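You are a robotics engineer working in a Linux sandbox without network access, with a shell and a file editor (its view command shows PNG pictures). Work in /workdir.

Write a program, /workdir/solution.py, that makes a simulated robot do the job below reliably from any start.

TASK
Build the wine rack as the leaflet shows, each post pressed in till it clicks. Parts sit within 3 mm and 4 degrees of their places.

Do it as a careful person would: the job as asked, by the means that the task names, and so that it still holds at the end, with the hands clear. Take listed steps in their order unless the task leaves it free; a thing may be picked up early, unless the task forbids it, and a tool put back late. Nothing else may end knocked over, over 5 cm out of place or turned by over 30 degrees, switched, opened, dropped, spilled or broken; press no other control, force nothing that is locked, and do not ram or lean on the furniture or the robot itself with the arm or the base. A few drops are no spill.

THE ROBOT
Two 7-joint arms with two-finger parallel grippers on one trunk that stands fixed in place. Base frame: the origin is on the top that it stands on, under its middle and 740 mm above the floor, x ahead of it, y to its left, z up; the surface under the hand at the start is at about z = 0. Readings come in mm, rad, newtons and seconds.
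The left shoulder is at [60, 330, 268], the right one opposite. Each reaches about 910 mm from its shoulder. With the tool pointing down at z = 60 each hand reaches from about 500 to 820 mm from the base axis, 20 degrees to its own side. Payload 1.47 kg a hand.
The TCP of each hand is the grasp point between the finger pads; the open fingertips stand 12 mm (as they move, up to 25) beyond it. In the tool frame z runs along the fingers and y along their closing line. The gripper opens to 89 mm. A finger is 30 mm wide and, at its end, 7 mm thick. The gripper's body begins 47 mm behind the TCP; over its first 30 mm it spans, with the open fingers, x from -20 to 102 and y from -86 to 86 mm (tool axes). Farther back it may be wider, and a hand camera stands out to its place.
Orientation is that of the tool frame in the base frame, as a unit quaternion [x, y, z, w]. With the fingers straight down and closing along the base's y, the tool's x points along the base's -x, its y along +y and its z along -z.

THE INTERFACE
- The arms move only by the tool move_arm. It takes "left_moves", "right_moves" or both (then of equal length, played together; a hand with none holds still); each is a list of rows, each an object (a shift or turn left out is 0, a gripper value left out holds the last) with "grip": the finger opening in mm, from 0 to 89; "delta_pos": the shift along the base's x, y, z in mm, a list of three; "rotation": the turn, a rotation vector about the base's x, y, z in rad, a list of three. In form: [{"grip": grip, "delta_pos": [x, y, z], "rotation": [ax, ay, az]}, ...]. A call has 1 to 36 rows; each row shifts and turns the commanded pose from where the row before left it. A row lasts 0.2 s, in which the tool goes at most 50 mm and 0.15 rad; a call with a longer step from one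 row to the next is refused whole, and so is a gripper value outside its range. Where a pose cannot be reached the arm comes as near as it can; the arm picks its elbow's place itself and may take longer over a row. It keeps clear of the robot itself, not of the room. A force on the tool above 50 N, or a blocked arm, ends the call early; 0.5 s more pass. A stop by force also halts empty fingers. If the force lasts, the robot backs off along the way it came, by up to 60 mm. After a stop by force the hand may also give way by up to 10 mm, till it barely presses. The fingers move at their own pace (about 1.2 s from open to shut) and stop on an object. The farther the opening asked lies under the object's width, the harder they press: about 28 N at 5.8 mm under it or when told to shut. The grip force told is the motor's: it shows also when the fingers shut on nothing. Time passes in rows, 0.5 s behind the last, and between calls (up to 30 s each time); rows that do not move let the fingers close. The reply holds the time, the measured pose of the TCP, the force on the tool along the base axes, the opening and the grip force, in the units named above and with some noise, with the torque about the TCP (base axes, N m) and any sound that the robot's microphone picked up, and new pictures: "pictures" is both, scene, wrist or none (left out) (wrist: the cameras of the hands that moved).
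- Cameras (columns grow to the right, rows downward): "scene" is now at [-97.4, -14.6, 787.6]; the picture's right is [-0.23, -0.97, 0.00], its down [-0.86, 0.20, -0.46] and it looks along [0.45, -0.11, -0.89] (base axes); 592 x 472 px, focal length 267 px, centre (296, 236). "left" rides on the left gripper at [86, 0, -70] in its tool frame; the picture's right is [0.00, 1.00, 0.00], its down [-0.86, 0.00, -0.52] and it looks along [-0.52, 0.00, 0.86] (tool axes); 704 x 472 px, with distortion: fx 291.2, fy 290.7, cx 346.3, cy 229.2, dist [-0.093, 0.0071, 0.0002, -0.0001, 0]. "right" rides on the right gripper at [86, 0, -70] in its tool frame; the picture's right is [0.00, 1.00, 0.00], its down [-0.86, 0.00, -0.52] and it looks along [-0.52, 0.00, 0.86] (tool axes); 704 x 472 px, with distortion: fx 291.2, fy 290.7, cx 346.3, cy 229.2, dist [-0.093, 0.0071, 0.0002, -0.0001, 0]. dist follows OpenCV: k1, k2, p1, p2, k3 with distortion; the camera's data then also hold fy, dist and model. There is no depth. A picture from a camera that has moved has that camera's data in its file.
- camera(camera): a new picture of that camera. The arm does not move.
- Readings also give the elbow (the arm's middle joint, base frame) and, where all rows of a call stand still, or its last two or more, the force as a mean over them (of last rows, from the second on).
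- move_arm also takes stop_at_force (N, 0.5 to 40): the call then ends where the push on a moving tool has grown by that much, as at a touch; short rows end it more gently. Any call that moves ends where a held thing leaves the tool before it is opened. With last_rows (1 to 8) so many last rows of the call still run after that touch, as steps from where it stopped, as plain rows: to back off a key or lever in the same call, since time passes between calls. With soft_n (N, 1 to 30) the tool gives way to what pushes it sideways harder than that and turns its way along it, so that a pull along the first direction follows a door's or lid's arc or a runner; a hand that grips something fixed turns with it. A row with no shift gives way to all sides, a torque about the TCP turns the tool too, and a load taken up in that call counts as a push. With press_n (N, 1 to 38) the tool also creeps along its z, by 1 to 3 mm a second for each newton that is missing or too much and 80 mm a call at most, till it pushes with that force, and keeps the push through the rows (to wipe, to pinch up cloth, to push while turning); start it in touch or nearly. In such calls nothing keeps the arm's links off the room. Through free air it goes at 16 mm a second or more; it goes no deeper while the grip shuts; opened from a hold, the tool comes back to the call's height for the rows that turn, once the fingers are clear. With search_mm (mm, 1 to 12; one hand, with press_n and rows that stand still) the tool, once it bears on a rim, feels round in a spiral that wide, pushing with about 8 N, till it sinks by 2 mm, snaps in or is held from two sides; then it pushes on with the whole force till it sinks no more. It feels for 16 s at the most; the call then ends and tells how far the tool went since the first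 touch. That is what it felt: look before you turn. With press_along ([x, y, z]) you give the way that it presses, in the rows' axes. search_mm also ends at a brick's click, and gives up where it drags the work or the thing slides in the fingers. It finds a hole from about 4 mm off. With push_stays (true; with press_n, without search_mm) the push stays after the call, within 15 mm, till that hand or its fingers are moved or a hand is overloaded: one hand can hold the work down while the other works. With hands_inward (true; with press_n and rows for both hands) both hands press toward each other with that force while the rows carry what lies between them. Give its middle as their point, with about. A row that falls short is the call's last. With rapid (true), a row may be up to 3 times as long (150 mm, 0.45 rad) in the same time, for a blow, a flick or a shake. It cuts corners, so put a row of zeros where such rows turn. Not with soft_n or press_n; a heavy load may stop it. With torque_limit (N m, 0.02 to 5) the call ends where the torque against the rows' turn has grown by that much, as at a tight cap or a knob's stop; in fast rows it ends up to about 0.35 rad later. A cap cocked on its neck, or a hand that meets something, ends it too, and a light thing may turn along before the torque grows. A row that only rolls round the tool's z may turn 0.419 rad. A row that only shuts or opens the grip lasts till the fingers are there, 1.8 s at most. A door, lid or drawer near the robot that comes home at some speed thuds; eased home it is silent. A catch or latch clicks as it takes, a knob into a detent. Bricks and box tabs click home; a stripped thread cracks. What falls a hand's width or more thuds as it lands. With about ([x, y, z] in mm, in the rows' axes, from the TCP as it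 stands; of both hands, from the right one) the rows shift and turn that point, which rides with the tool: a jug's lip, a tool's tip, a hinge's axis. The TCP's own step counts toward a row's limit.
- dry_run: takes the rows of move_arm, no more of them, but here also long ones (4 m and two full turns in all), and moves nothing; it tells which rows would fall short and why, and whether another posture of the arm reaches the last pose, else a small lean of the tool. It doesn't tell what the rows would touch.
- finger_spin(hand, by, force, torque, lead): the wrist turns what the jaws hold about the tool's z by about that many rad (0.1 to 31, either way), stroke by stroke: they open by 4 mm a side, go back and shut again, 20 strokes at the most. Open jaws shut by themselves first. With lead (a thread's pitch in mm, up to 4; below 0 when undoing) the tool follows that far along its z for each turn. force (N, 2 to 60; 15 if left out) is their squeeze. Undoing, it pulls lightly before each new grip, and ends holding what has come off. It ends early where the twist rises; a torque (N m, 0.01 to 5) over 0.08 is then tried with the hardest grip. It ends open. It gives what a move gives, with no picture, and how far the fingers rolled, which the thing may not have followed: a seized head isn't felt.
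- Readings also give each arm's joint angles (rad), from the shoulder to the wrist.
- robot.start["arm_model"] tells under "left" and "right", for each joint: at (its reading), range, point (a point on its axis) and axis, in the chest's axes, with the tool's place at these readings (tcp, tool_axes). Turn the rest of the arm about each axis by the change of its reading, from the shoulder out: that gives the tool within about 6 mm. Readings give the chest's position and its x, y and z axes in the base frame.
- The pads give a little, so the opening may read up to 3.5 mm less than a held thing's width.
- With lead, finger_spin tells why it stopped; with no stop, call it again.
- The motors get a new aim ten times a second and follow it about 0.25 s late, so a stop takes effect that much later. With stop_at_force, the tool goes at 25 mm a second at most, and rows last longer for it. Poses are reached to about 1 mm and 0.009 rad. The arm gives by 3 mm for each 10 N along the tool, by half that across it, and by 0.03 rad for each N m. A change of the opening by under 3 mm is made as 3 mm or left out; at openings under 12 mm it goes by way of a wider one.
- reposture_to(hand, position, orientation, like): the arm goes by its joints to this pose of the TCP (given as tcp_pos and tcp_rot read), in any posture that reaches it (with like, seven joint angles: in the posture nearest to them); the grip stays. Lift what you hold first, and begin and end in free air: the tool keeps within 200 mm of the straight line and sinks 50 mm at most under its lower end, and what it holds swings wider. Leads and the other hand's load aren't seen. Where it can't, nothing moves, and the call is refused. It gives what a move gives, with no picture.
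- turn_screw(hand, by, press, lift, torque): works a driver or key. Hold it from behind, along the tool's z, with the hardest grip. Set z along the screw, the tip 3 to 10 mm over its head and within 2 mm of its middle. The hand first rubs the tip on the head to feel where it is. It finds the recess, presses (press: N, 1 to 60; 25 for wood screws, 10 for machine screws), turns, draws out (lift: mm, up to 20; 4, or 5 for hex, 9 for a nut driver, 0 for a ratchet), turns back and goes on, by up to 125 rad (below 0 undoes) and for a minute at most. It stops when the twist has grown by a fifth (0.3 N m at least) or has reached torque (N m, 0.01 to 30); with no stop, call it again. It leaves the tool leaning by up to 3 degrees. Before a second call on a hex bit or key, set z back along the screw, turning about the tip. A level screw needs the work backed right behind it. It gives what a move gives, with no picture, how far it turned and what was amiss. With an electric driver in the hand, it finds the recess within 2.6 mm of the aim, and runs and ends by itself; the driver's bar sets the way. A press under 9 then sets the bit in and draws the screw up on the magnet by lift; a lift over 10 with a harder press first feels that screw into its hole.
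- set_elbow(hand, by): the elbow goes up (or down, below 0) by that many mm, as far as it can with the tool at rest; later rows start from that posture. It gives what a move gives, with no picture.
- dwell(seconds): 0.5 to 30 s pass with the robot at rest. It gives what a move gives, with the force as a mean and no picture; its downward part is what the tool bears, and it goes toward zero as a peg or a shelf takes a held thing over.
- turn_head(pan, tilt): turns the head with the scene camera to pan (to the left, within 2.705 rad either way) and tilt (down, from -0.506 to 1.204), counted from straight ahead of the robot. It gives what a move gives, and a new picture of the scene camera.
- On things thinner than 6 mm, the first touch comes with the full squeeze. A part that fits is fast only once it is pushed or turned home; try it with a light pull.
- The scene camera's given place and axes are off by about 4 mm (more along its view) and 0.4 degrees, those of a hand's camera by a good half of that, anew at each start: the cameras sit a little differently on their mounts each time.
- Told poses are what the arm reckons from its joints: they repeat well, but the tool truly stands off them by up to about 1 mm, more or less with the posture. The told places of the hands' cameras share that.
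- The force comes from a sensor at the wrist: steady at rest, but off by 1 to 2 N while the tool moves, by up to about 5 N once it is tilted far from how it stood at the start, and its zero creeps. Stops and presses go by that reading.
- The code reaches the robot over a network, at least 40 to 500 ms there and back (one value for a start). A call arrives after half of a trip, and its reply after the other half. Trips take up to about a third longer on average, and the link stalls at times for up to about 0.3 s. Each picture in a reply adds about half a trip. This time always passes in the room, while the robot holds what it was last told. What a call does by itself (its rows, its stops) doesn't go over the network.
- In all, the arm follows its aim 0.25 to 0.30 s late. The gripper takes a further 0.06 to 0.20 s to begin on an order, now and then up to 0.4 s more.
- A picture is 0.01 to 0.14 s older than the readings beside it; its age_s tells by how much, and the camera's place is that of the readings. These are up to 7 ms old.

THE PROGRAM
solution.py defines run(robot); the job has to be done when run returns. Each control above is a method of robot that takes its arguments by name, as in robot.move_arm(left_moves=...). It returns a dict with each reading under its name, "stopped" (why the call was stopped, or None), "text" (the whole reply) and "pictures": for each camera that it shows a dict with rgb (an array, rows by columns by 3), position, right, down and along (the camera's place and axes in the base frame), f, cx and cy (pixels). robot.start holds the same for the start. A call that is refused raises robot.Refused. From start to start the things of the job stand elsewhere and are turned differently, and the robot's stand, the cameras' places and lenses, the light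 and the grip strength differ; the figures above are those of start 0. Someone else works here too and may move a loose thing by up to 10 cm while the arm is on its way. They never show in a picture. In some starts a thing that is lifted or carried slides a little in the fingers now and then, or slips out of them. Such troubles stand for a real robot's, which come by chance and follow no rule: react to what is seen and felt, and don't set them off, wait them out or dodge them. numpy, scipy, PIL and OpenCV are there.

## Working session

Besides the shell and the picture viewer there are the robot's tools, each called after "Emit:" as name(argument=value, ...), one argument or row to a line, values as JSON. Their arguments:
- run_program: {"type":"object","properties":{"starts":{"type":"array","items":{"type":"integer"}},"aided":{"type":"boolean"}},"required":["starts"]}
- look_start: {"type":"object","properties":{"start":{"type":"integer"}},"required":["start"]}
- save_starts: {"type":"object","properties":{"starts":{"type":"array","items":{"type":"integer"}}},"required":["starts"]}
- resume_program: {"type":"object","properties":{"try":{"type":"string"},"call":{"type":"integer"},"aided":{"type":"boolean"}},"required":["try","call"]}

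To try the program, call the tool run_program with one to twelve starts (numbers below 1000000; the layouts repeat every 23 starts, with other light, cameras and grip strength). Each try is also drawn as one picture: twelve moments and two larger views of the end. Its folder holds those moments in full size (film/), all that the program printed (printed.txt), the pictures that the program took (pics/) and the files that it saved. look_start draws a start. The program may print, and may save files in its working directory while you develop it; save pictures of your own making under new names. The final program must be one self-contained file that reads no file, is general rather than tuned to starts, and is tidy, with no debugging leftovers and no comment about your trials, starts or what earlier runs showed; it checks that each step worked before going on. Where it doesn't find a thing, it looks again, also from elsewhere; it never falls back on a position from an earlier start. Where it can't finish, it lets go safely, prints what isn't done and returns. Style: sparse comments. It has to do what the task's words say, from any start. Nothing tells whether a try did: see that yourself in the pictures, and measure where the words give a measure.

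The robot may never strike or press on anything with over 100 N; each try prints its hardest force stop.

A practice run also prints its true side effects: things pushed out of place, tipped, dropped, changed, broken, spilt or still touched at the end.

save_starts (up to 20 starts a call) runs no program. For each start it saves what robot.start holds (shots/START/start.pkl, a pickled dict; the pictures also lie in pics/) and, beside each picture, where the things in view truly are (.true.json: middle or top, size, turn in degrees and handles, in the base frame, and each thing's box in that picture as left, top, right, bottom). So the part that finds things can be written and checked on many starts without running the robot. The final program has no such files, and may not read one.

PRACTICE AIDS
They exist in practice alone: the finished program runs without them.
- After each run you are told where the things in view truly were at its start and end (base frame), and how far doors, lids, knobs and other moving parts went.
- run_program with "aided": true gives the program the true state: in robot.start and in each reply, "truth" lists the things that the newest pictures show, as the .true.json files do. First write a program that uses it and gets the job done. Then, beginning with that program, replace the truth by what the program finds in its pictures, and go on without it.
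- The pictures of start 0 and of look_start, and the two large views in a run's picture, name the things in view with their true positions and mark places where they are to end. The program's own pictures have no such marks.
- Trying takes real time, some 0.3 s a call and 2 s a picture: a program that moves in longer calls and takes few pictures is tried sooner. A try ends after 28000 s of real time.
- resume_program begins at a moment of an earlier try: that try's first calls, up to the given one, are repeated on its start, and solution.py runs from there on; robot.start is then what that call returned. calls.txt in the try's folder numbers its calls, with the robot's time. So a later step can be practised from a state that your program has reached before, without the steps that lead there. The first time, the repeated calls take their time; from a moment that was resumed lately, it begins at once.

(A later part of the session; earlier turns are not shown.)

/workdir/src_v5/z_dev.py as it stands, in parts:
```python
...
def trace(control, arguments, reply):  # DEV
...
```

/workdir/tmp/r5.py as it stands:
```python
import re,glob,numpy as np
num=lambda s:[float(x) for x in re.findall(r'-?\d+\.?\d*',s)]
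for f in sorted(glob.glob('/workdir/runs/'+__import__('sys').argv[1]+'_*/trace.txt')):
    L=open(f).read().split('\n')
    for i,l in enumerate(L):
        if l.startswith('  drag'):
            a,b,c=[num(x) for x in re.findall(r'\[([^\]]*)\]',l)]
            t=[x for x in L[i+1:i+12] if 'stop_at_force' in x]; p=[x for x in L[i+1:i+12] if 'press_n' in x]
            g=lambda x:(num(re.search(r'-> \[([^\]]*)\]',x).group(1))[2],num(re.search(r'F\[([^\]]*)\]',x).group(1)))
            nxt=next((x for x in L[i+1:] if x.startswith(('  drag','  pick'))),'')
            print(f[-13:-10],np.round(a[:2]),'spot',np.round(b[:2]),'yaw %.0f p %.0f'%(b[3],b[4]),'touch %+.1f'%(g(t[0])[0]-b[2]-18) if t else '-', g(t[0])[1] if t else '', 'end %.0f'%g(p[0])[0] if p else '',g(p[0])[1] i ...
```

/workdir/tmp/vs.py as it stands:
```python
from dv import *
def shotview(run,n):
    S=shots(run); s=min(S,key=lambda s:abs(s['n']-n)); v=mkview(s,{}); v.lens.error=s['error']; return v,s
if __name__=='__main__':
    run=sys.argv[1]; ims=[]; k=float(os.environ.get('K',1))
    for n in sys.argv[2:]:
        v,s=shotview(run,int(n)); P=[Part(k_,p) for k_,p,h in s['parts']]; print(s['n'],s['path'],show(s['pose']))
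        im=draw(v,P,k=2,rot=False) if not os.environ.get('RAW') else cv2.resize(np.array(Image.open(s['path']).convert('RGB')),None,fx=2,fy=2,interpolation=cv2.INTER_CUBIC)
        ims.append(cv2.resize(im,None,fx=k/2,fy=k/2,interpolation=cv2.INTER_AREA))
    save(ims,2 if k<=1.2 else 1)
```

Emit:
run_program(
  starts=[124,131,134,135,136,126],
)

```text
start 124: the program ran to its end; ended at 1251 s after 689 calls; force stops 0; side effects: none; picture: runs/028_start124/film.png
truly, at the start (base frame, mm): wine rack base middle [257.0, -35.0, 18.0], turned -134.0 degrees; neck rail middle [267.0, 163.0, 18.0], turned -5.0 degrees; bottle rail middle [305.0, -238.0, 18.0], turned -4.0 degrees; neck rail middle [350.0, 212.0, 18.0], turned 0.0 degrees; bottle rail middle [353.0, -305.0, 18.0], turned 0.0 degrees; neck rail middle [315.0, 262.0, 18.0], turned -3.0 degrees; bottle rail middle [389.0, -361.0, 18.0], turned 0.0 degrees; top bar middle [602.0, 269.0, 16.0], turned 30.0 degrees; top bar middle [371.0, -581.0, 16.0], turned -50.0 degrees; rack post middle [245.0, 335.0, 51.0], turned -90.0 degrees; rack post middle [310.0, 335.0, 51.0], turned -90.0 degrees; rack post middle [245.0, -415.0, 51.0], turned -90.0 degrees; rack post middle [310.0, -415.0, 51.0], turned -90.0 degrees; rack post middle [375.0, 335.0, 51.0], turned -90.0 degrees; rack post middle [440.0, 335.0, 51.0], turned -90.0 degrees; rack post middle [375.0, -415.0, 51.0], turned -90.0 degrees
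truly, at the end (base frame, mm): wine rack base middle [257.0, -36.0, 18.0], turned -134.0 degrees; neck rail middle [303.0, -81.0, 40.0], turned -134.0 degrees; bottle rail middle [209.0, 9.0, 142.0], turned -134.0 degrees; neck rail middle [303.0, -81.0, 142.0], turned 46.0 degrees; bottle rail middle [210.0, 9.0, 40.0], turned 46.0 degrees; neck rail middle [303.0, -82.0, 244.0], turned 46.0 degrees; bottle rail middle [210.0, 9.0, 244.0], turned 46.0 degrees; top bar middle [179.0, -114.0, 264.0], turned -134.0 degrees; top bar middle [333.0, 43.0, 264.0], turned 46.0 degrees; rack post middle [380.0, -3.0, 193.0], turned -126.0 degrees; rack post middle [226.0, -160.0, 193.0], turned 132.0 degrees; rack post middle [286.0, 88.0, 193.0], turned -44.0 degrees; rack post middle [380.0, -2.0, 91.0], turned -53.0 degrees; rack post middle [286.0, 88.0, 91.0], turned -128.0 degrees; rack post middle [133.0, -70.0, 193.0], turned -166.0 degrees; rack post middle [133.0, -70.0, 91.0], turned 0.0 degrees
The wine rack is built.

start 131: the program ran to its end; ended at 844 s after 548 calls; force stops 0; side effects: none; picture: runs/028_start131/film.png
truly, at the start (base frame, mm): wine rack base middle [347.0, 60.0, 18.0], turned 110.0 degrees; neck rail middle [348.0, 256.0, 18.0], turned 1.0 degrees; bottle rail middle [350.0, -135.0, 18.0], turned 0.0 degrees; neck rail middle [398.0, 311.0, 18.0], turned -3.0 degrees; bottle rail middle [167.0, -190.0, 18.0], turned 0.0 degrees; neck rail middle [347.0, 368.0, 18.0], turned -6.0 degrees; bottle rail middle [327.0, -255.0, 18.0], turned -1.0 degrees; top bar middle [326.0, 588.0, 16.0], turned 82.0 degrees; top bar middle [314.0, -462.0, 16.0], turned -78.0 degrees; rack post middle [245.0, 435.0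, 51.0], turned -90.0 degrees; rack post middle [310.0, 435.0, 51.0], turned -90.0 degrees; rack post middle [245.0, -315.0, 51.0], turned -90.0 degrees; rack post middle [310.0, -315.0, 51.0], turned -90.0 degrees; rack post middle [375.0, 435.0, 51.0], turned -90.0 degrees; rack post middle [440.0, 435.0, 51.0], turned -90.0 degrees; rack post middle [375.0, -315.0, 51.0], turned -90.0 degrees
truly, at the end (base frame, mm): wine rack base middle [344.0, 67.0, 18.0], turned 106.0 degrees; neck rail middle [406.0, 86.0, 142.0], turned -74.0 degrees; bottle rail middle [282.0, 48.0, 40.0], turned 106.0 degrees; neck rail middle [406.0, 86.0, 40.0], turned -73.0 degrees; bottle rail middle [282.0, 48.0, 142.0], turned -73.0 degrees; neck rail middle [406.0, 86.0, 244.0], turned -73.0 degrees; bottle rail middle [282.0, 48.0, 244.0], turned -73.0 degrees; top bar middle [375.0, -38.0, 264.0], turned 107.0 degrees; top bar middle [312.0, 172.0, 264.0], turned -73.0 degrees; rack post middle [251.0, 153.0, 193.0], turned -143.0 degrees; rack post middle [437.0, -20.0, 91.0], turned 142.0 degrees; rack post middle [251.0, 154.0, 91.0], turned -32.0 degrees; rack post middle [437.0, -20.0, 193.0], turned -90.0 degrees; rack post middle [313.0, -57.0, 91.0], turned -165.0 degrees; rack post middle [374.0, 191.0, 91.0], turned -144.0 degrees; rack post middle [375.0, 191.0, 193.0], turned -38.0 degrees
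The wine rack is built.

start 134: the program ran to its end; ended at 815 s after 537 calls; force stops 0; side effects: none; picture: runs/028_start134/film.png
truly, at the start (base frame, mm): wine rack base middle [309.0, 63.0, 18.0], turned 174.0 degrees; neck rail middle [511.0, 229.0, 18.0], turned -1.0 degrees; bottle rail middle [301.0, -96.0, 18.0], turned 12.0 degrees; neck rail middle [194.0, 231.0, 18.0], turned -2.0 degrees; bottle rail middle [199.0, -195.0, 18.0], turned 0.0 degrees; neck rail middle [400.0, 338.0, 18.0], turned 21.0 degrees; bottle rail middle [295.0, -242.0, 18.0], turned 0.0 degrees; top bar middle [293.0, 495.0, 20.0], turned -90.0 degrees; top bar middle [280.0, -458.0, 18.0], turned 147.0 degrees; rack post middle [195.0, 435.0, 51.0], turned -90.0 degrees; rack post middle [260.0, 435.0, 51.0], turned -90.0 degrees; rack post middle [195.0, -315.0, 51.0], turned -90.0 degrees; rack post middle [260.0, -315.0, 51.0], turned -90.0 degrees; rack post middle [325.0, 435.0, 51.0], turned -90.0 degrees; rack post middle [390.0, 435.0, 51.0], turned -90.0 degrees; rack post middle [325.0, -315.0, 51.0], turned -90.0 degrees
truly, at the end (base frame, mm): wine rack base middle [309.0, 63.0, 18.0], turned 174.0 degrees; neck rail middle [317.0, 128.0, 142.0], turned -6.0 degrees; bottle rail middle [303.0, -2.0, 40.0], turned -6.0 degrees; neck rail middle [317.0, 128.0, 40.0], turned -6.0 degrees; bottle rail middle [303.0, -2.0, 142.0], turned -6.0 degrees; neck rail middle [317.0, 127.0, 244.0], turned -6.0 degrees; bottle rail middle [303.0, -2.0, 244.0], turned -6.0 degrees; top bar middle [201.0, 74.0, 264.0], turned 174.0 degrees; top bar middle [420.0, 51.0, 264.0], turned 174.0 degrees; rack post middle [194.0, 9.0, 193.0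], turned 175.0 degrees; rack post middle [208.0, 139.0, 193.0], turned -123.0 degrees; rack post middle [413.0, -13.0, 193.0], turned -106.0 degrees; rack post middle [413.0, -13.0, 91.0], turned -20.0 degrees; rack post middle [207.0, 139.0, 91.0], turned -160.0 degrees; rack post middle [194.0, 10.0, 91.0], turned -123.0 degrees; rack post middle [426.0, 116.0, 91.0], turned -54.0 degrees
The wine rack is built.

start 135: the program ran to its end; ended at 777 s after 503 calls; force stops 0; side effects: none; picture: runs/028_start135/film.png
truly, at the start (base frame, mm): wine rack base middle [293.0, -19.0, 18.0], turned -38.0 degrees; neck rail middle [532.0, 110.0, 18.0], turned 92.0 degrees; bottle rail middle [360.0, -222.0, 18.0], turned 0.0 degrees; neck rail middle [232.0, 224.0, 18.0], turned -1.0 degrees; bottle rail middle [334.0, -275.0, 18.0], turned 6.0 degrees; neck rail middle [374.0, 279.0, 18.0], turned 0.0 degrees; bottle rail middle [292.0, -340.0, 18.0], turned 5.0 degrees; top bar middle [343.0, 395.0, 20.0], turned -90.0 degrees; top bar middle [278.0, -577.0, 16.0], turned 76.0 degrees; rack post middle [245.0, 335.0, 51.0], turned -90.0 degrees; rack post middle [310.0, 335.0, 51.0], turned -90.0 degrees; rack post middle [245.0, -415.0, 51.0], turned -90.0 degrees; rack post middle [310.0, -415.0, 51.0], turned -90.0 degrees; rack post middle [375.0, 335.0, 51.0], turned -90.0 degrees; rack post middle [440.0, 335.0, 51.0], turned -90.0 degrees; rack post middle [375.0, -415.0, 51.0], turned -90.0 degrees
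truly, at the end (base frame, mm): wine rack base middle [293.0, -19.0, 18.0], turned -38.0 degrees; neck rail middle [332.0, 33.0, 142.0], turned -38.0 degrees; bottle rail middle [253.0, -70.0, 40.0], turned -38.0 degrees; neck rail middle [332.0, 33.0, 40.0], turned -38.0 degrees; bottle rail middle [253.0, -70.0, 142.0], turned -38.0 degrees; neck rail middle [332.0, 33.0, 244.0], turned -38.0 degrees; bottle rail middle [254.0, -70.0, 244.0], turned 142.0 degrees; top bar middle [206.0, 49.0, 264.0], turned 143.0 degrees; top bar middle [380.0, -86.0, 264.0], turned 143.0 degrees; rack post middle [166.0, -3.0, 91.0], turned -121.0 degrees; rack post middle [245.0, 100.0, 91.0], turned -155.0 degrees; rack post middle [167.0, -3.0, 193.0], turned 22.0 degrees; rack post middle [245.0, 100.0, 193.0], turned 101.0 degrees; rack post middle [420.0, -34.0, 91.0], turned -138.0 degrees; rack post middle [340.0, -138.0, 91.0], turned -154.0 degrees; rack post middle [340.0, -138.0, 193.0], turned -40.0 degrees
The wine rack is built.

start 136: the program ran to its end; ended at 813 s after 515 calls; force stops 0; side effects: wj rack bottle rail3 is still touched; picture: runs/028_start136/film.png
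truly, at the start (base frame, mm): wine rack base middle [390.0, -133.0, 18.0], turned 66.0 degrees; neck rail middle [350.0, 55.0, 18.0], turned 0.0 degrees; bottle rail middle [515.0, -453.0, 18.0], turned 94.0 degrees; neck rail middle [126.0, 64.0, 18.0], turned 80.0 degrees; bottle rail middle [285.0, -415.0, 18.0], turned -15.0 degrees; neck rail middle [358.0, 171.0, 18.0], turned 1.0 degrees; bottle rail middle [327.0, -660.0, 18.0], turned 9.0 degrees; top bar middle [368.0, 110.0, 16.0], turned 77.0 degrees; top bar middle [343.0, -575.0, 20.0], turned -90.0 degrees; rack post middle [245.0, 235.0, 51.0], turned -90.0 degrees; rack post middle [310.0, 235.0, 51.0], turned -90.0 degrees; rack post middle [245.0, -515.0, 51.0], turned -90.0 degrees; rack post middle [375.0, 235.0, 51.0], turned -90.0 degrees; rack post middle [440.0, 235.0, 51.0], turned -90.0 degrees; rack post middle [440.0, -515.0, 51.0], turned -90.0 degrees
truly, at the end (base frame, mm): wine rack base middle [390.0, -135.0, 18.0], turned 66.0 degrees; neck rail middle [449.0, -161.0, 40.0], turned -114.0 degrees; bottle rail middle [330.0, -109.0, 40.0], turned -114.0 degrees; neck rail middle [449.0, -161.0, 142.0], turned 66.0 degrees; bottle rail middle [330.0, -109.0, 142.0], turned 66.0 degrees; neck rail middle [450.0, -161.0, 244.0], turned -114.0 degrees; bottle rail middle [329.0, -115.0, 335.0], turned -114.0 degrees; top bar middle [368.0, 110.0, 16.0], turned 77.0 degrees; top bar middle [343.0, -575.0, 20.0], turned -90.0 degrees; rack post middle [405.0, -262.0, 91.0], turned -150.0 degrees; rack post middle [375.0, -8.0, 91.0], turned -78.0 degrees; rack post middle [375.0, -8.0, 193.0], turned 14.0 degrees; rack post middle [494.0, -61.0, 193.0], turned -39.0 degrees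; rack post middle [285.0, -209.0, 91.0], turned -143.0 degrees; rack post middle [493.0, -60.0, 91.0], turned -103.0 degrees; rack post middle [285.0, -209.0, 193.0], turned -25.0 degrees
Not done, as the right arm fell short. Still to be put in: 1 x bottle rail, 2 x top bar
Not done: the hands could not be taken back to their rest.

start 126: the program ran to its end; ended at 721 s after 507 calls; force stops 0; side effects: none; picture: runs/028_start126/film.png
truly, at the start (base frame, mm): wine rack base middle [405.0, 136.0, 18.0], turned 92.0 degrees; neck rail middle [292.0, 316.0, 18.0], turned -176.0 degrees; bottle rail middle [248.0, 13.0, 18.0], turned -91.0 degrees; neck rail middle [288.0, 397.0, 18.0], turned -9.0 degrees; bottle rail middle [134.0, -99.0, 18.0], turned 110.0 degrees; neck rail middle [315.0, 466.0, 18.0], turned -2.0 degrees; bottle rail middle [502.0, -281.0, 18.0], turned -85.0 degrees; top bar middle [354.0, 693.0, 16.0], turned 91.0 degrees; top bar middle [306.0, -364.0, 16.0], turned 100.0 degrees; rack post middle [245.0, 535.0, 51.0], turned -90.0 degrees; rack post middle [310.0, 535.0, 51.0], turned -90.0 degrees; rack post middle [245.0, -215.0, 51.0], turned -90.0 degrees; rack post middle [310.0, -215.0, 51.0], turned -90.0 degrees; rack post middle [375.0, 535.0, 51.0], turned -90.0 degrees; rack post middle [440.0, 535.0, 51.0], turned -90.0 degrees; rack post middle [375.0, -215.0, 51.0], turned -90.0 degrees
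truly, at the end (base frame, mm): wine rack base middle [402.0, 136.0, 18.0], turned 93.0 degrees; neck rail middle [467.0, 140.0, 40.0], turned 93.0 degrees; bottle rail middle [337.0, 132.0, 142.0], turned -87.0 degrees; neck rail middle [466.0, 140.0, 142.0], turned -87.0 degrees; bottle rail middle [337.0, 133.0, 40.0], turned 93.0 degrees; neck rail middle [466.0, 141.0, 244.0], turned -87.0 degrees; bottle rail middle [337.0, 132.0, 244.0], turned -87.0 degrees; top bar middle [395.0, 247.0, 264.0], turned 94.0 degrees; top bar middle [408.0, 27.0, 264.0], turned 94.0 degrees; rack post middle [343.0, 23.0, 91.0], turned 164.0 degrees; rack post middle [461.0, 250.0, 91.0], turned -146.0 degrees; rack post middle [331.0, 242.0, 193.0], turned -37.0 degrees; rack post middle [460.0, 250.0, 193.0], turned -68.0 degrees; rack post middle [331.0, 243.0, 91.0], turned -127.0 degrees; rack post middle [472.0, 30.0, 193.0], turned 169.0 degrees; rack post middle [343.0, 22.0, 193.0], turned -110.0 degrees
The wine rack is built.
```

```bash
cd /workdir; python tmp/r5.py 028; n=$(grep -n "fell short" runs/028_start136/trace.txt | head -1 | cut -d: -f1); sed -n "$((n-13)),$((n+9))p" runs/028_start136/trace.txt | sed -E 's/ +/ /g' | cut -c1-210; grep -A999 "fell short" runs/028_start136/trace.txt | grep -E "^SETBACK|REFUSED" | cut -c1-80 | uniq -c
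```

```text
124 [ -0. 102.] spot [100. 111.] yaw 44 p 46 touch -0.2 [0.9, -1.1, -0.5] end 64 [2.1, 0.6, 5.4]   pick 
124 [  -3. -104.] spot [  62. -109.] yaw -46 p 46 touch -1.2 [-2.5, 1.0, 1.5] end 56 [-0.1, 2.2, 5.5]   pick 
131 [   1. -104.] spot [  -7. -100.] yaw -169 p -14 touch -0.7 [0.2, -0.1, 0.7] end 34 [0.0, -0.2, 0.1]   pick 
131 [  -1. -114.] spot [  -9. -108.] yaw 103 p -29 touch +0.2 [0.4, -0.2, 0.1] end 65 [1.3, -3.2, 6.6]   pick 
134 [ -11. -114.] spot [  -4. -109.] yaw 96 p -14 touch +4.0 [-0.6, -0.7, -0.4] end 63 [-3.2, -0.1, 7.6]   pick 
136 [  1. 105.] spot [  1. 108.] yaw -96 p -29 touch +0.7 [0.6, -0.2, 0.4] end 64 [0.7, 2.6, 6.7]   pick 
 bearer 12 [0. 0. 0.] 0.0 0
 #474 t=738/873 right 2 rows [ 0.5 -0. -37. ] -> [323.5, -123.5, 279.9] F[-1.0, -0.5, 6.6] w21.9 
 #475 t=739/875 right 1 rows [-0.3 -0.3 -4.1] -> [324.0, -123.5, 279.9] F[-2.1, -2.3, 13.7] w21.9 
 #476 t=740/878 right 1 rows [0. 0. 0.] -> [323.9, -123.4, 279.9] F[-2.0, -1.8, 13.6] w21.9 
 #477 t=741/881 right 1 rows [0. 0. 0.] -> [323.9, -123.3, 279.9] F[-1.8, -1.7, 13.5] w21.9 
 in hand [ 0.05 -0.03 -0.01 0. 0. 0.01] 0.44 [-11.75 -0.03 -1.94 -0.12 -0.47 0. ] 0.48 77.0
 rack [-0.07 0.09 0.22] -0.0 0.88 694.0
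 bearer 10 [0. 0. 0.] 0.0 0
 bearer 12 [0. 0. 0.] 0.0 0
 #479 t=742/887 right 1 rows [-0.1 -0.1 -5.8] -> [324.8, -123.6, 279.5] F[-3.6, -4.6, 21.4] w21.9 
 #480 t=743/890 right 1 rows [0. 0. 0.] -> [324.7, -123.4, 279.5] F[-3.4, -3.8, 21.4] w21.9 
 #481 t=744/893 right 1 rows [0. 0. 0.] -> [324.8, -123.3, 279.5] F[-3.3, -3.5, 21.3] w21.9 
 #482 t=745/896 right 1 rows [0. 0. 0.] -> [324.8, -123.2, 279.5] F[-3.1, -3.2, 21.2] w21.9 
SETBACK the right arm fell short
 #483 t=746/899 right 4 rows [ 1.1 1. 89.5] -> [323.6, -123.4, 355.4] F[-0.1, 0.3, -1.3] w21.9 
STEP 14 bottle rail call 483
 #484 t=748/901 right rep dq 0.01 -> [323.1, -124.2, 363.4] F[0.2, 0.4, -0.9] w21.9 
 #485 t=749/903 right 3 rows [ 0.1 0. -50.2] -> [323.0, -123.3, 313.1] F[0.1, 0.2, -1.2] w21.9 
 in hand [-0.13 -0.02 -0.02 -0.01 0. 0. ] 0.43 [-14.7 0.04 -3.42 0.04 0.08 -0.04] 0.47 78.0
 rack [ 0.13 -0.04 0.16] 0.03 0.89 764.5
 bearer 10 [0. 0. 0.] 0.0 0
 bearer 12 [0. 0. 0.] 0.0 0
 #487 t=751/907 right 2 rows [ 0.2 -0.1 -36.9] -> [323.5, -123.2, 278.9] F[-0.1, 0.6, 4.5] w21.9 
      2 SETBACK the right arm fell short
      1 SETBACK the bottle rail didn't go in
      1 SETBACK there is no place to put the bottle rail down
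      1 SETBACK the right arm fell short
      3 SETBACK there is no place to put the bottle rail down
```

```bash
cd /workdir; n=$(grep -n "^  pick" runs/028_start136/trace.txt | tail -1 | cut -d: -f1); sed -n "$n,$((n+34))p" runs/028_start136/trace.txt | grep -vE "rack \[|bearer" | sed -E 's/ +/ /g' | cut -c1-170; cd tmp; K=1 python vs.py 028_start136 470 486 2>/dev/null
```

```text
 pick right [220.14 30.64 19.66 -89.84 -0.05 -0.24] grasp [25. 0. 13. 0. -0. 0.] 44.0 0.59
 #459 t=721/850 right 1 rows [0 0 0] 44.0 -> [219.8, 29.3, 122.1] F[0.3, 0.6, -0.2] w43.5 
 #460 t=722/851 right rep dq 0.03 -> [220.8, 6.4, 143.0] F[0.2, 0.5, -0.2] w43.5 
 #461 t=723/851 right 1 rows [-0. -0.2 -0.1] -> [220.6, 6.1, 142.5] F[0.2, 0.6, -0.3] w43.5 
 confirm bottle rail [220.56 30.32 19.7 -89.96 0.39 -0.32] [ 0.42 -0.32 0.03] 0.52 0.52 157.0
 #463 t=725/854 right 3 rows [ 0.1 -0.5 -71.4] -> [220.6, 4.5, 70.7] F[0.1, 0.5, -0.1] w43.5 
 confirm bottle rail [220.85 33.9 29.07 -89.71 4.33 3.16] [0.29 3.58 9.38] 0.51 0.51 141.0
 #465 t=726/855 right 1 rows [-0.3 2.9 7.7] -> [220.4, 8.2, 79.1] F[0.3, 0.3, -0.3] w43.5 
 #466 t=728/857 right 4 rows [ -0.2 -0. -38.8] {'stop_at_force': 6} -> [220.6, 7.9, 40.2] F[0.1, 0.3, -0.2] w43.5 
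 #467 t=730/859 right 1 rows [0 0 0] 0.0 -> [220.6, 7.8, 40.2] F[-0.4, -0.5, 1.2] w21.9 
 #468 t=731/860 right 3 rows [ 0. 0. 20.] -> [220.5, 7.7, 60.7] F[0.2, 0.4, -1.4] w21.9 
 #469 t=733/862 right 4 rows [ 0.4 0. 89.9] -> [220.8, 7.8, 150.8] F[0.1, 0.5, -1.0] w21.9 
 in hand [-0.03 0.64 0.01 0.23 0.01 -0. ] 0.35 [-8.3 0.92 -5.43 0.16 -3.53 0.08] 0.49 67.0
 SLID
 #471 t=735/867 right rep dq 0.02 -> [322.4, -123.1, 363.5] F[0.7, 0.7, -1.1] w21.9 
 #472 t=736/868 right 3 rows [ 0.3 -0.2 -50.2] -> [322.7, -124.2, 312.3] F[0.0, 0.5, -1.2] w21.9 
 in hand [-0.17 0.07 -0.01 -0.03 0. 0.01] 0.42 [-14.64 0.1 -3.2 -0.01 -0.61 -0.07] 0.45 80.0
 #474 t=738/873 right 2 rows [ 0.5 -0. -37. ] -> [323.5, -123.5, 279.9] F[-1.0, -0.5, 6.6] w21.9 
 #475 t=739/875 right 1 rows [-0.3 -0.3 -4.1] -> [324.0, -123.5, 279.9] F[-2.1, -2.3, 13.7] w21.9 
 #476 t=740/878 right 1 rows [0. 0. 0.] -> [323.9, -123.4, 279.9] F[-2.0, -1.8, 13.6] w21.9 
 #477 t=741/881 right 1 rows [0. 0. 0.] -> [323.9, -123.3, 279.9] F[-1.8, -1.7, 13.5] w21.9 
 in hand [ 0.05 -0.03 -0.01 0. 0. 0.01] 0.44 [-11.75 -0.03 -1.94 -0.12 -0.47 0. ] 0.48 77.0
 #479 t=742/887 right 1 rows [-0.1 -0.1 -5.8] -> [324.8, -123.6, 279.5] F[-3.6, -4.6, 21.4] w21.9 
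 #480 t=743/890 right 1 rows [0. 0. 0.] -> [324.7, -123.4, 279.5] F[-3.4, -3.8, 21.4] w21.9 
 #481 t=744/893 right 1 rows [0. 0. 0.] -> [324.8, -123.3, 279.5] F[-3.3, -3.5, 21.3] w21.9 
 #482 t=745/896 right 1 rows [0. 0. 0.] -> [324.8, -123.2, 279.5] F[-3.1, -3.2, 21.2] w21.9 
SETBACK the right arm fell short
 #483 t=746/899 right 4 rows [ 1.1 1. 89.5] -> [323.6, -123.4, 355.4] F[-0.1, 0.3, -1.3] w21.9 
STEP 14 bottle rail call 483
470 /workdir/runs/028_start136/pics/517_right.png [220.8    7.8  150.8   90.36  -4.37 177.07]
486 /workdir/runs/028_start136/pics/533_right.png [ 323.   -123.3   313.1    66.09   -3.79  179.72]
```

View /workdir/tmp/m.png

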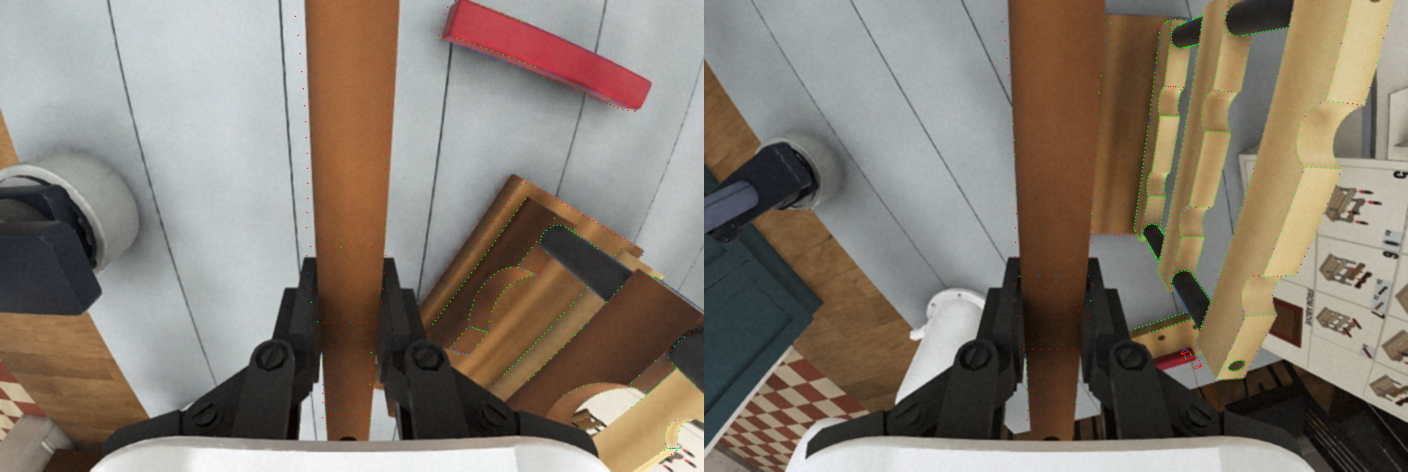

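```bash
cd /workdir; n=$(grep -n "^  drag" runs/028_start136/trace.txt | tail -1 | cut -d: -f1); sed -n "$n,\$p" runs/028_start136/trace.txt | grep -E "identify|^  pick" | head -4 | sed -E 's/ +/ /g' | cut -c1-250; cat > tmp/r8.py <<'E'
import re,glob,numpy as np,collections
np.set_printoptions(precision=2,suppress=True)
H=collections.defaultdict(list); C=collections.defaultdict(list); I=collections.defaultdict(list)
for f in sorted(glob.glob('/workdir/runs/02[1346-9]_*/trace.txt')):
    kind=None; pos=None
    for l in open(f):
        A=re.findall(r'\[([^\]]*)\]',l)
        if l.startswith('STEP'): kind=' '.join(l.split()[2:-2])
        if l.startswith('  pick'): pos=np.array(A[0].split(),float)[:3]
        if l.startswith('    confirm') and pos is not None and np.linalg.norm(np.array(A[0].split(),float)[:3]-pos)<15:
            C[kind].append((float(l.split()[-3]),f[14:26]))
        if l.startswith('    in hand'):
            pos=None; a=float(l.split(']')[1].split()[0]); b,seen=map(float,l.split(']')[2].split()); H[kind].append((max(a,b)*min(seen/35,1),f[14:26]))
for n,D in (('confirm target',C),('in hand',H)):
    for k,v in D.items():
        x=np.array([a for a,_ in v]); print(n,k,len(v),np.percentile(x,[1,5,25,50]),'<.65:',dict(collections.Counter(f.replace('_start','_')+':%.1f'%a for a,f in v if a<.65)))
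E
python tmp/r8.py | cut -c1-520
```

```text
 identify bottle rail [ 247.42 -207.47 19.83 66.67 -0.86 -1.68] [ 249.9 -203.04 18. 66.45 -0. 0. ] [0.92 0.78 0.36 0.42 0.93 0.4 0.4 0.52 0.78 0.39 0.35 0.38] [0.78 0.93 0.92] 4 0.96
 pick left [ 249.9 -203.04 18. 66.45 -0. 0. ] grasp [-55. 0. 13. 0. -0. 0.] 44.0 1.78
 pick right [ 439.22 -514.41 51. -175.94 0. 0. ] grasp [ 0. 0. 20. 0. -0. 0.] 44.0 0.56
 pick right [ 374.72 -515.26 51. -175.98 0. -0. ] grasp [ 0. 0. 20. 0. -0. 0.] 44.0 0.55
confirm target neck rail 417 [0.67 0.79 0.87 0.91] <.65: {'023_99/:0.2': 1, '026_135:0.2': 1, '027_124:0.0': 1, '027_134:0.1': 1}
confirm target bottle rail 441 [0.67 0.81 0.9  0.93] <.65: {'023_104:0.2': 1, '024_116:0.6': 1, '024_123:0.1': 1, '028_136:0.5': 2}
confirm target post 939 [0.65 0.81 0.85 0.88] <.65: {'024_111:0.6': 2, '024_111:0.3': 1, '024_119:0.6': 2, '024_119:0.5': 1, '026_135:0.6': 1, '027_135:0.6': 1, '028_135:0.6': 2}
confirm target top bar 182 [0.78 0.82 0.89 0.95] <.65: {}
in hand neck rail 544 [0.7  0.73 0.8  0.84] <.65: {'027_127:0.2': 1}
in hand bottle rail 571 [0.46 0.76 0.84 0.91] <.65: {'023_110:0.0': 1, '023_110:0.4': 1, '026_124:0.5': 1, '026_125:0.3': 1, '028_136:0.4': 1, '028_136:0.5': 9}
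in hand post 1377 [0.7  0.74 0.79 0.81] <.65: {'024_119:0.6': 5}
in hand top bar 288 [0.72 0.75 0.84 0.87] <.65: {'023_104:0.6': 1}
```

```bash
cd /workdir; n=$(grep -n "DROP 14" runs/028_start136/trace.txt | tail -1 | cut -d: -f1); sed -n "$n,\$p" runs/028_start136/trace.txt | grep -E "identify|^  pick|SETB|DROP" | head -8 | sed -E 's/ +/ /g' | cut -c1-250; for r in 026_start124 026_start125 027_start127; do grep -B9 -A3 -E "in hand .* 0\.[2-5][0-9]? [0-9.]+$" runs/$r/trace.txt | grep -E "in hand|SETB|SLID" | sed -E 's/ +/ /g' | cut -c1-130; done
```

```text
DROP 14 bottle rail [ -0.13 114.35 265.55 179.58 -0.14 0.03]
SETBACK the bottle rail slipped out of the right hand
 identify bottle rail [ 258.82 -101.31 28.75 -126.51 9.88 -0.79] [ 269.07 -85.44 18. -126.8 0. -180. ] [0.47 0.51 0.35 0.35 0.41 0.32 0.31 0.28 0.41 0.3 0.3 0.29] [0.44 0.57 0.6 ] 4 0.78
 pick left [ 269.07 -85.44 18. -126.8 0. -180. ] grasp [-90. -0. -13. 0. 0. 180.] 35.0 3.39
SETBACK the bottle rail can't be made out in the hand
 pick right [220.14 30.64 19.66 -89.84 -0.05 -0.24] grasp [25. 0. 13. 0. -0. 0.] 44.0 0.59
SETBACK the right arm fell short
SETBACK the right arm fell short
 in hand [ 0.03 0.9 0.27 0.24 -0.05 0.03] 0.84 [ 0. 0.89 0.4 0.26 -0.04 0.15] 0.85 102.0
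 in hand [ 0. 0.89 0.23 0.23 -0.03 0.02] 0.76 [ 0. 0.91 0.37 0.25 -0.01 0.18] 0.78 102.0
 in hand [ 0.26 0.12 0.09 -0.23 0.02 -0. ] 0.45 [-0.92 0.56 1.43 0.03 -2.59 0.02] 0.52 101.0
 in hand [-0.13 -0.04 -0.02 0.05 -0.01 -0. ] 0.15 [ 1.31 0.52 -9.14 -0.36 17.48 -0.09] 0.31 77.0
SETBACK the bottle rail can't be made out in the hand
SETBACK the bottle rail slipped out of the right hand
 in hand [-0.02 -0.08 -0. -0.01 0. 0. ] 0.05 [ 7.42 -0.52 -6.89 -0.04 23.69 -0.05] 0.2 51.0
SETBACK the neck rail can't be made out in the hand
SETBACK the neck rail slipped out of the left hand
```

```bash
cd /workdir; n=$(grep -n "can't be made out" runs/028_start136/trace.txt | tail -1 | cut -d: -f1); sed -n "$((n-9)),$((n+22))p" runs/028_start136/trace.txt | grep -vE "rack \[|bearer" | sed -E 's/ +/ /g' | cut -c1-150; cd tmp; K=0.8 python vs.py 028_start136 $(sed -n "$((n-9)),${n}p" ../runs/028_start136/trace.txt | grep -oE "#[0-9]+" | tr -d '#' | sed -n '1p;$p' | awk '{print $1+(NR==1?-1:1)}') 2>/dev/null
```

```text
 #444 t=691/812 right rep dq 0.03 -> [602.6, -137.9, 407.8] F[0.5, -0.1, -0.3] w44.1 
 #445 t=694/816 right rep dq 0.05 -> [370.3, 197.9, 299.6] F[0.4, 0.0, -0.1] w44.1 
 #446 t=695/818 right 1 rows [ 3. 20.1 -2.6] -> [373.3, 218.3, 297.3] F[0.2, 0.1, -0.1] w44.1 
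 #447 t=698/821 right 5 rows [ 5.9 49.3 -5.6] {'stop_at_force': 6} -> [379.0, 267.3, 291.8] F[0.3, -0.3, 0.0] w44.1 
 #448 t=700/823 right 1 rows [0 0 0] 0.0 -> [379.2, 267.6, 292.5] F[-1.1, 0.4, 1.9] w21.9 
 #449 t=701/825 left 1 rows [0 0 0] 44.0 -> [306.7, 296.7, 239.5] F[0.5, 1.9, -3.2] w43.5 
 #450 t=703/827 left 4 rows [ 8.3 69.1 -7.9] -> [314.2, 366.2, 231.7] F[0.5, 1.7, -3.2] w43.5 
 #451 t=705/830 left rep dq 0.05 -> [356.7, 648.7, 352.2] F[-0.2, 0.3, -0.1] w43.5 
 in hand [-0.44 -0.48 -0.04 0.08 -0. -0. ] 0.23 [ 10.28 0.52 -10.63 0.04 -1.82 0.02] 0.42 74.0
SETBACK the bottle rail can't be made out in the hand
 #453 t=707/834 right 4 rows [ 63.8 -18.5 44.6] -> [443.1, 248.9, 335.8] F[0.3, 0.0, -1.3] w21.9 
 #454 t=714/843 right rep dq 0.02 -> [220.5, 28.9, 141.6] F[0.1, 0.6, -1.2] w21.9 
 #455 t=716/845 right 4 rows [ -0.2 0.1 -95.2] -> [219.4, 29.4, 45.5] F[-0.1, 0.5, -0.8] w21.9 
 #456 t=718/847 right 12 rows [ 0.2 -0. -34.9] {'stop_at_force': 4} -> [220.2, 29.9, 32.7] F[0.0, 0.2, 0.8] w21.9 ["stopped in row 7 (right hand): the
 #457 t=719/848 right 1 rows [0 0 0] 44.0 -> [220.2, 29.9, 32.6] F[0.0, 0.4, -0.1] w43.5 
 #458 t=720/849 right 3 rows [ 0.4 0. 89.9] -> [219.6, 28.8, 122.2] F[0.0, 0.5, -0.4] w43.5 
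STEP 14 bottle rail call 458
 pick right [220.14 30.64 19.66 -89.84 -0.05 -0.24] grasp [25. 0. 13. 0. -0. 0.] 44.0 0.59
 #459 t=721/850 right 1 rows [0 0 0] 44.0 -> [219.8, 29.3, 122.1] F[0.3, 0.6, -0.2] w43.5 
 #460 t=722/851 right rep dq 0.03 -> [220.8, 6.4, 143.0] F[0.2, 0.5, -0.2] w43.5 
 #461 t=723/851 right 1 rows [-0. -0.2 -0.1] -> [220.6, 6.1, 142.5] F[0.2, 0.6, -0.3] w43.5 
 confirm bottle rail [220.56 30.32 19.7 -89.96 0.39 -0.32] [ 0.42 -0.32 0.03] 0.52 0.52 157.0
 #463 t=725/854 right 3 rows [ 0.1 -0.5 -71.4] -> [220.6, 4.5, 70.7] F[0.1, 0.5, -0.1] w43.5 
 confirm bottle rail [220.85 33.9 29.07 -89.71 4.33 3.16] [0.29 3.58 9.38] 0.51 0.51 141.0
 #465 t=726/855 right 1 rows [-0.3 2.9 7.7] -> [220.4, 8.2, 79.1] F[0.3, 0.3, -0.3] w43.5 
 #466 t=728/857 right 4 rows [ -0.2 -0. -38.8] {'stop_at_force': 6} -> [220.6, 7.9, 40.2] F[0.1, 0.3, -0.2] w43.5 
 #467 t=730/859 right 1 rows [0 0 0] 0.0 -> [220.6, 7.8, 40.2] F[-0.4, -0.5, 1.2] w21.9 
 #468 t=731/860 right 3 rows [ 0. 0. 20.] -> [220.5, 7.7, 60.7] F[0.2, 0.4, -1.4] w21.9 
 #469 t=733/862 right 4 rows [ 0.4 0. 89.9] -> [220.8, 7.8, 150.8] F[0.1, 0.5, -1.0] w21.9 
 in hand [-0.03 0.64 0.01 0.23 0.01 -0. ] 0.35 [-8.3 0.92 -5.43 0.16 -3.53 0.08] 0.49 67.0
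 SLID
 #471 t=735/867 right rep dq 0.02 -> [322.4, -123.1, 363.5] F[0.7, 0.7, -1.1] w21.9 
441 /workdir/runs/028_start136/pics/486_left.png [305.6  297.   240.   177.32  32.78 -82.42]
452 /workdir/runs/028_start136/pics/498_right.png [379.2  267.7  291.3  177.26  33.22  97.56]
```

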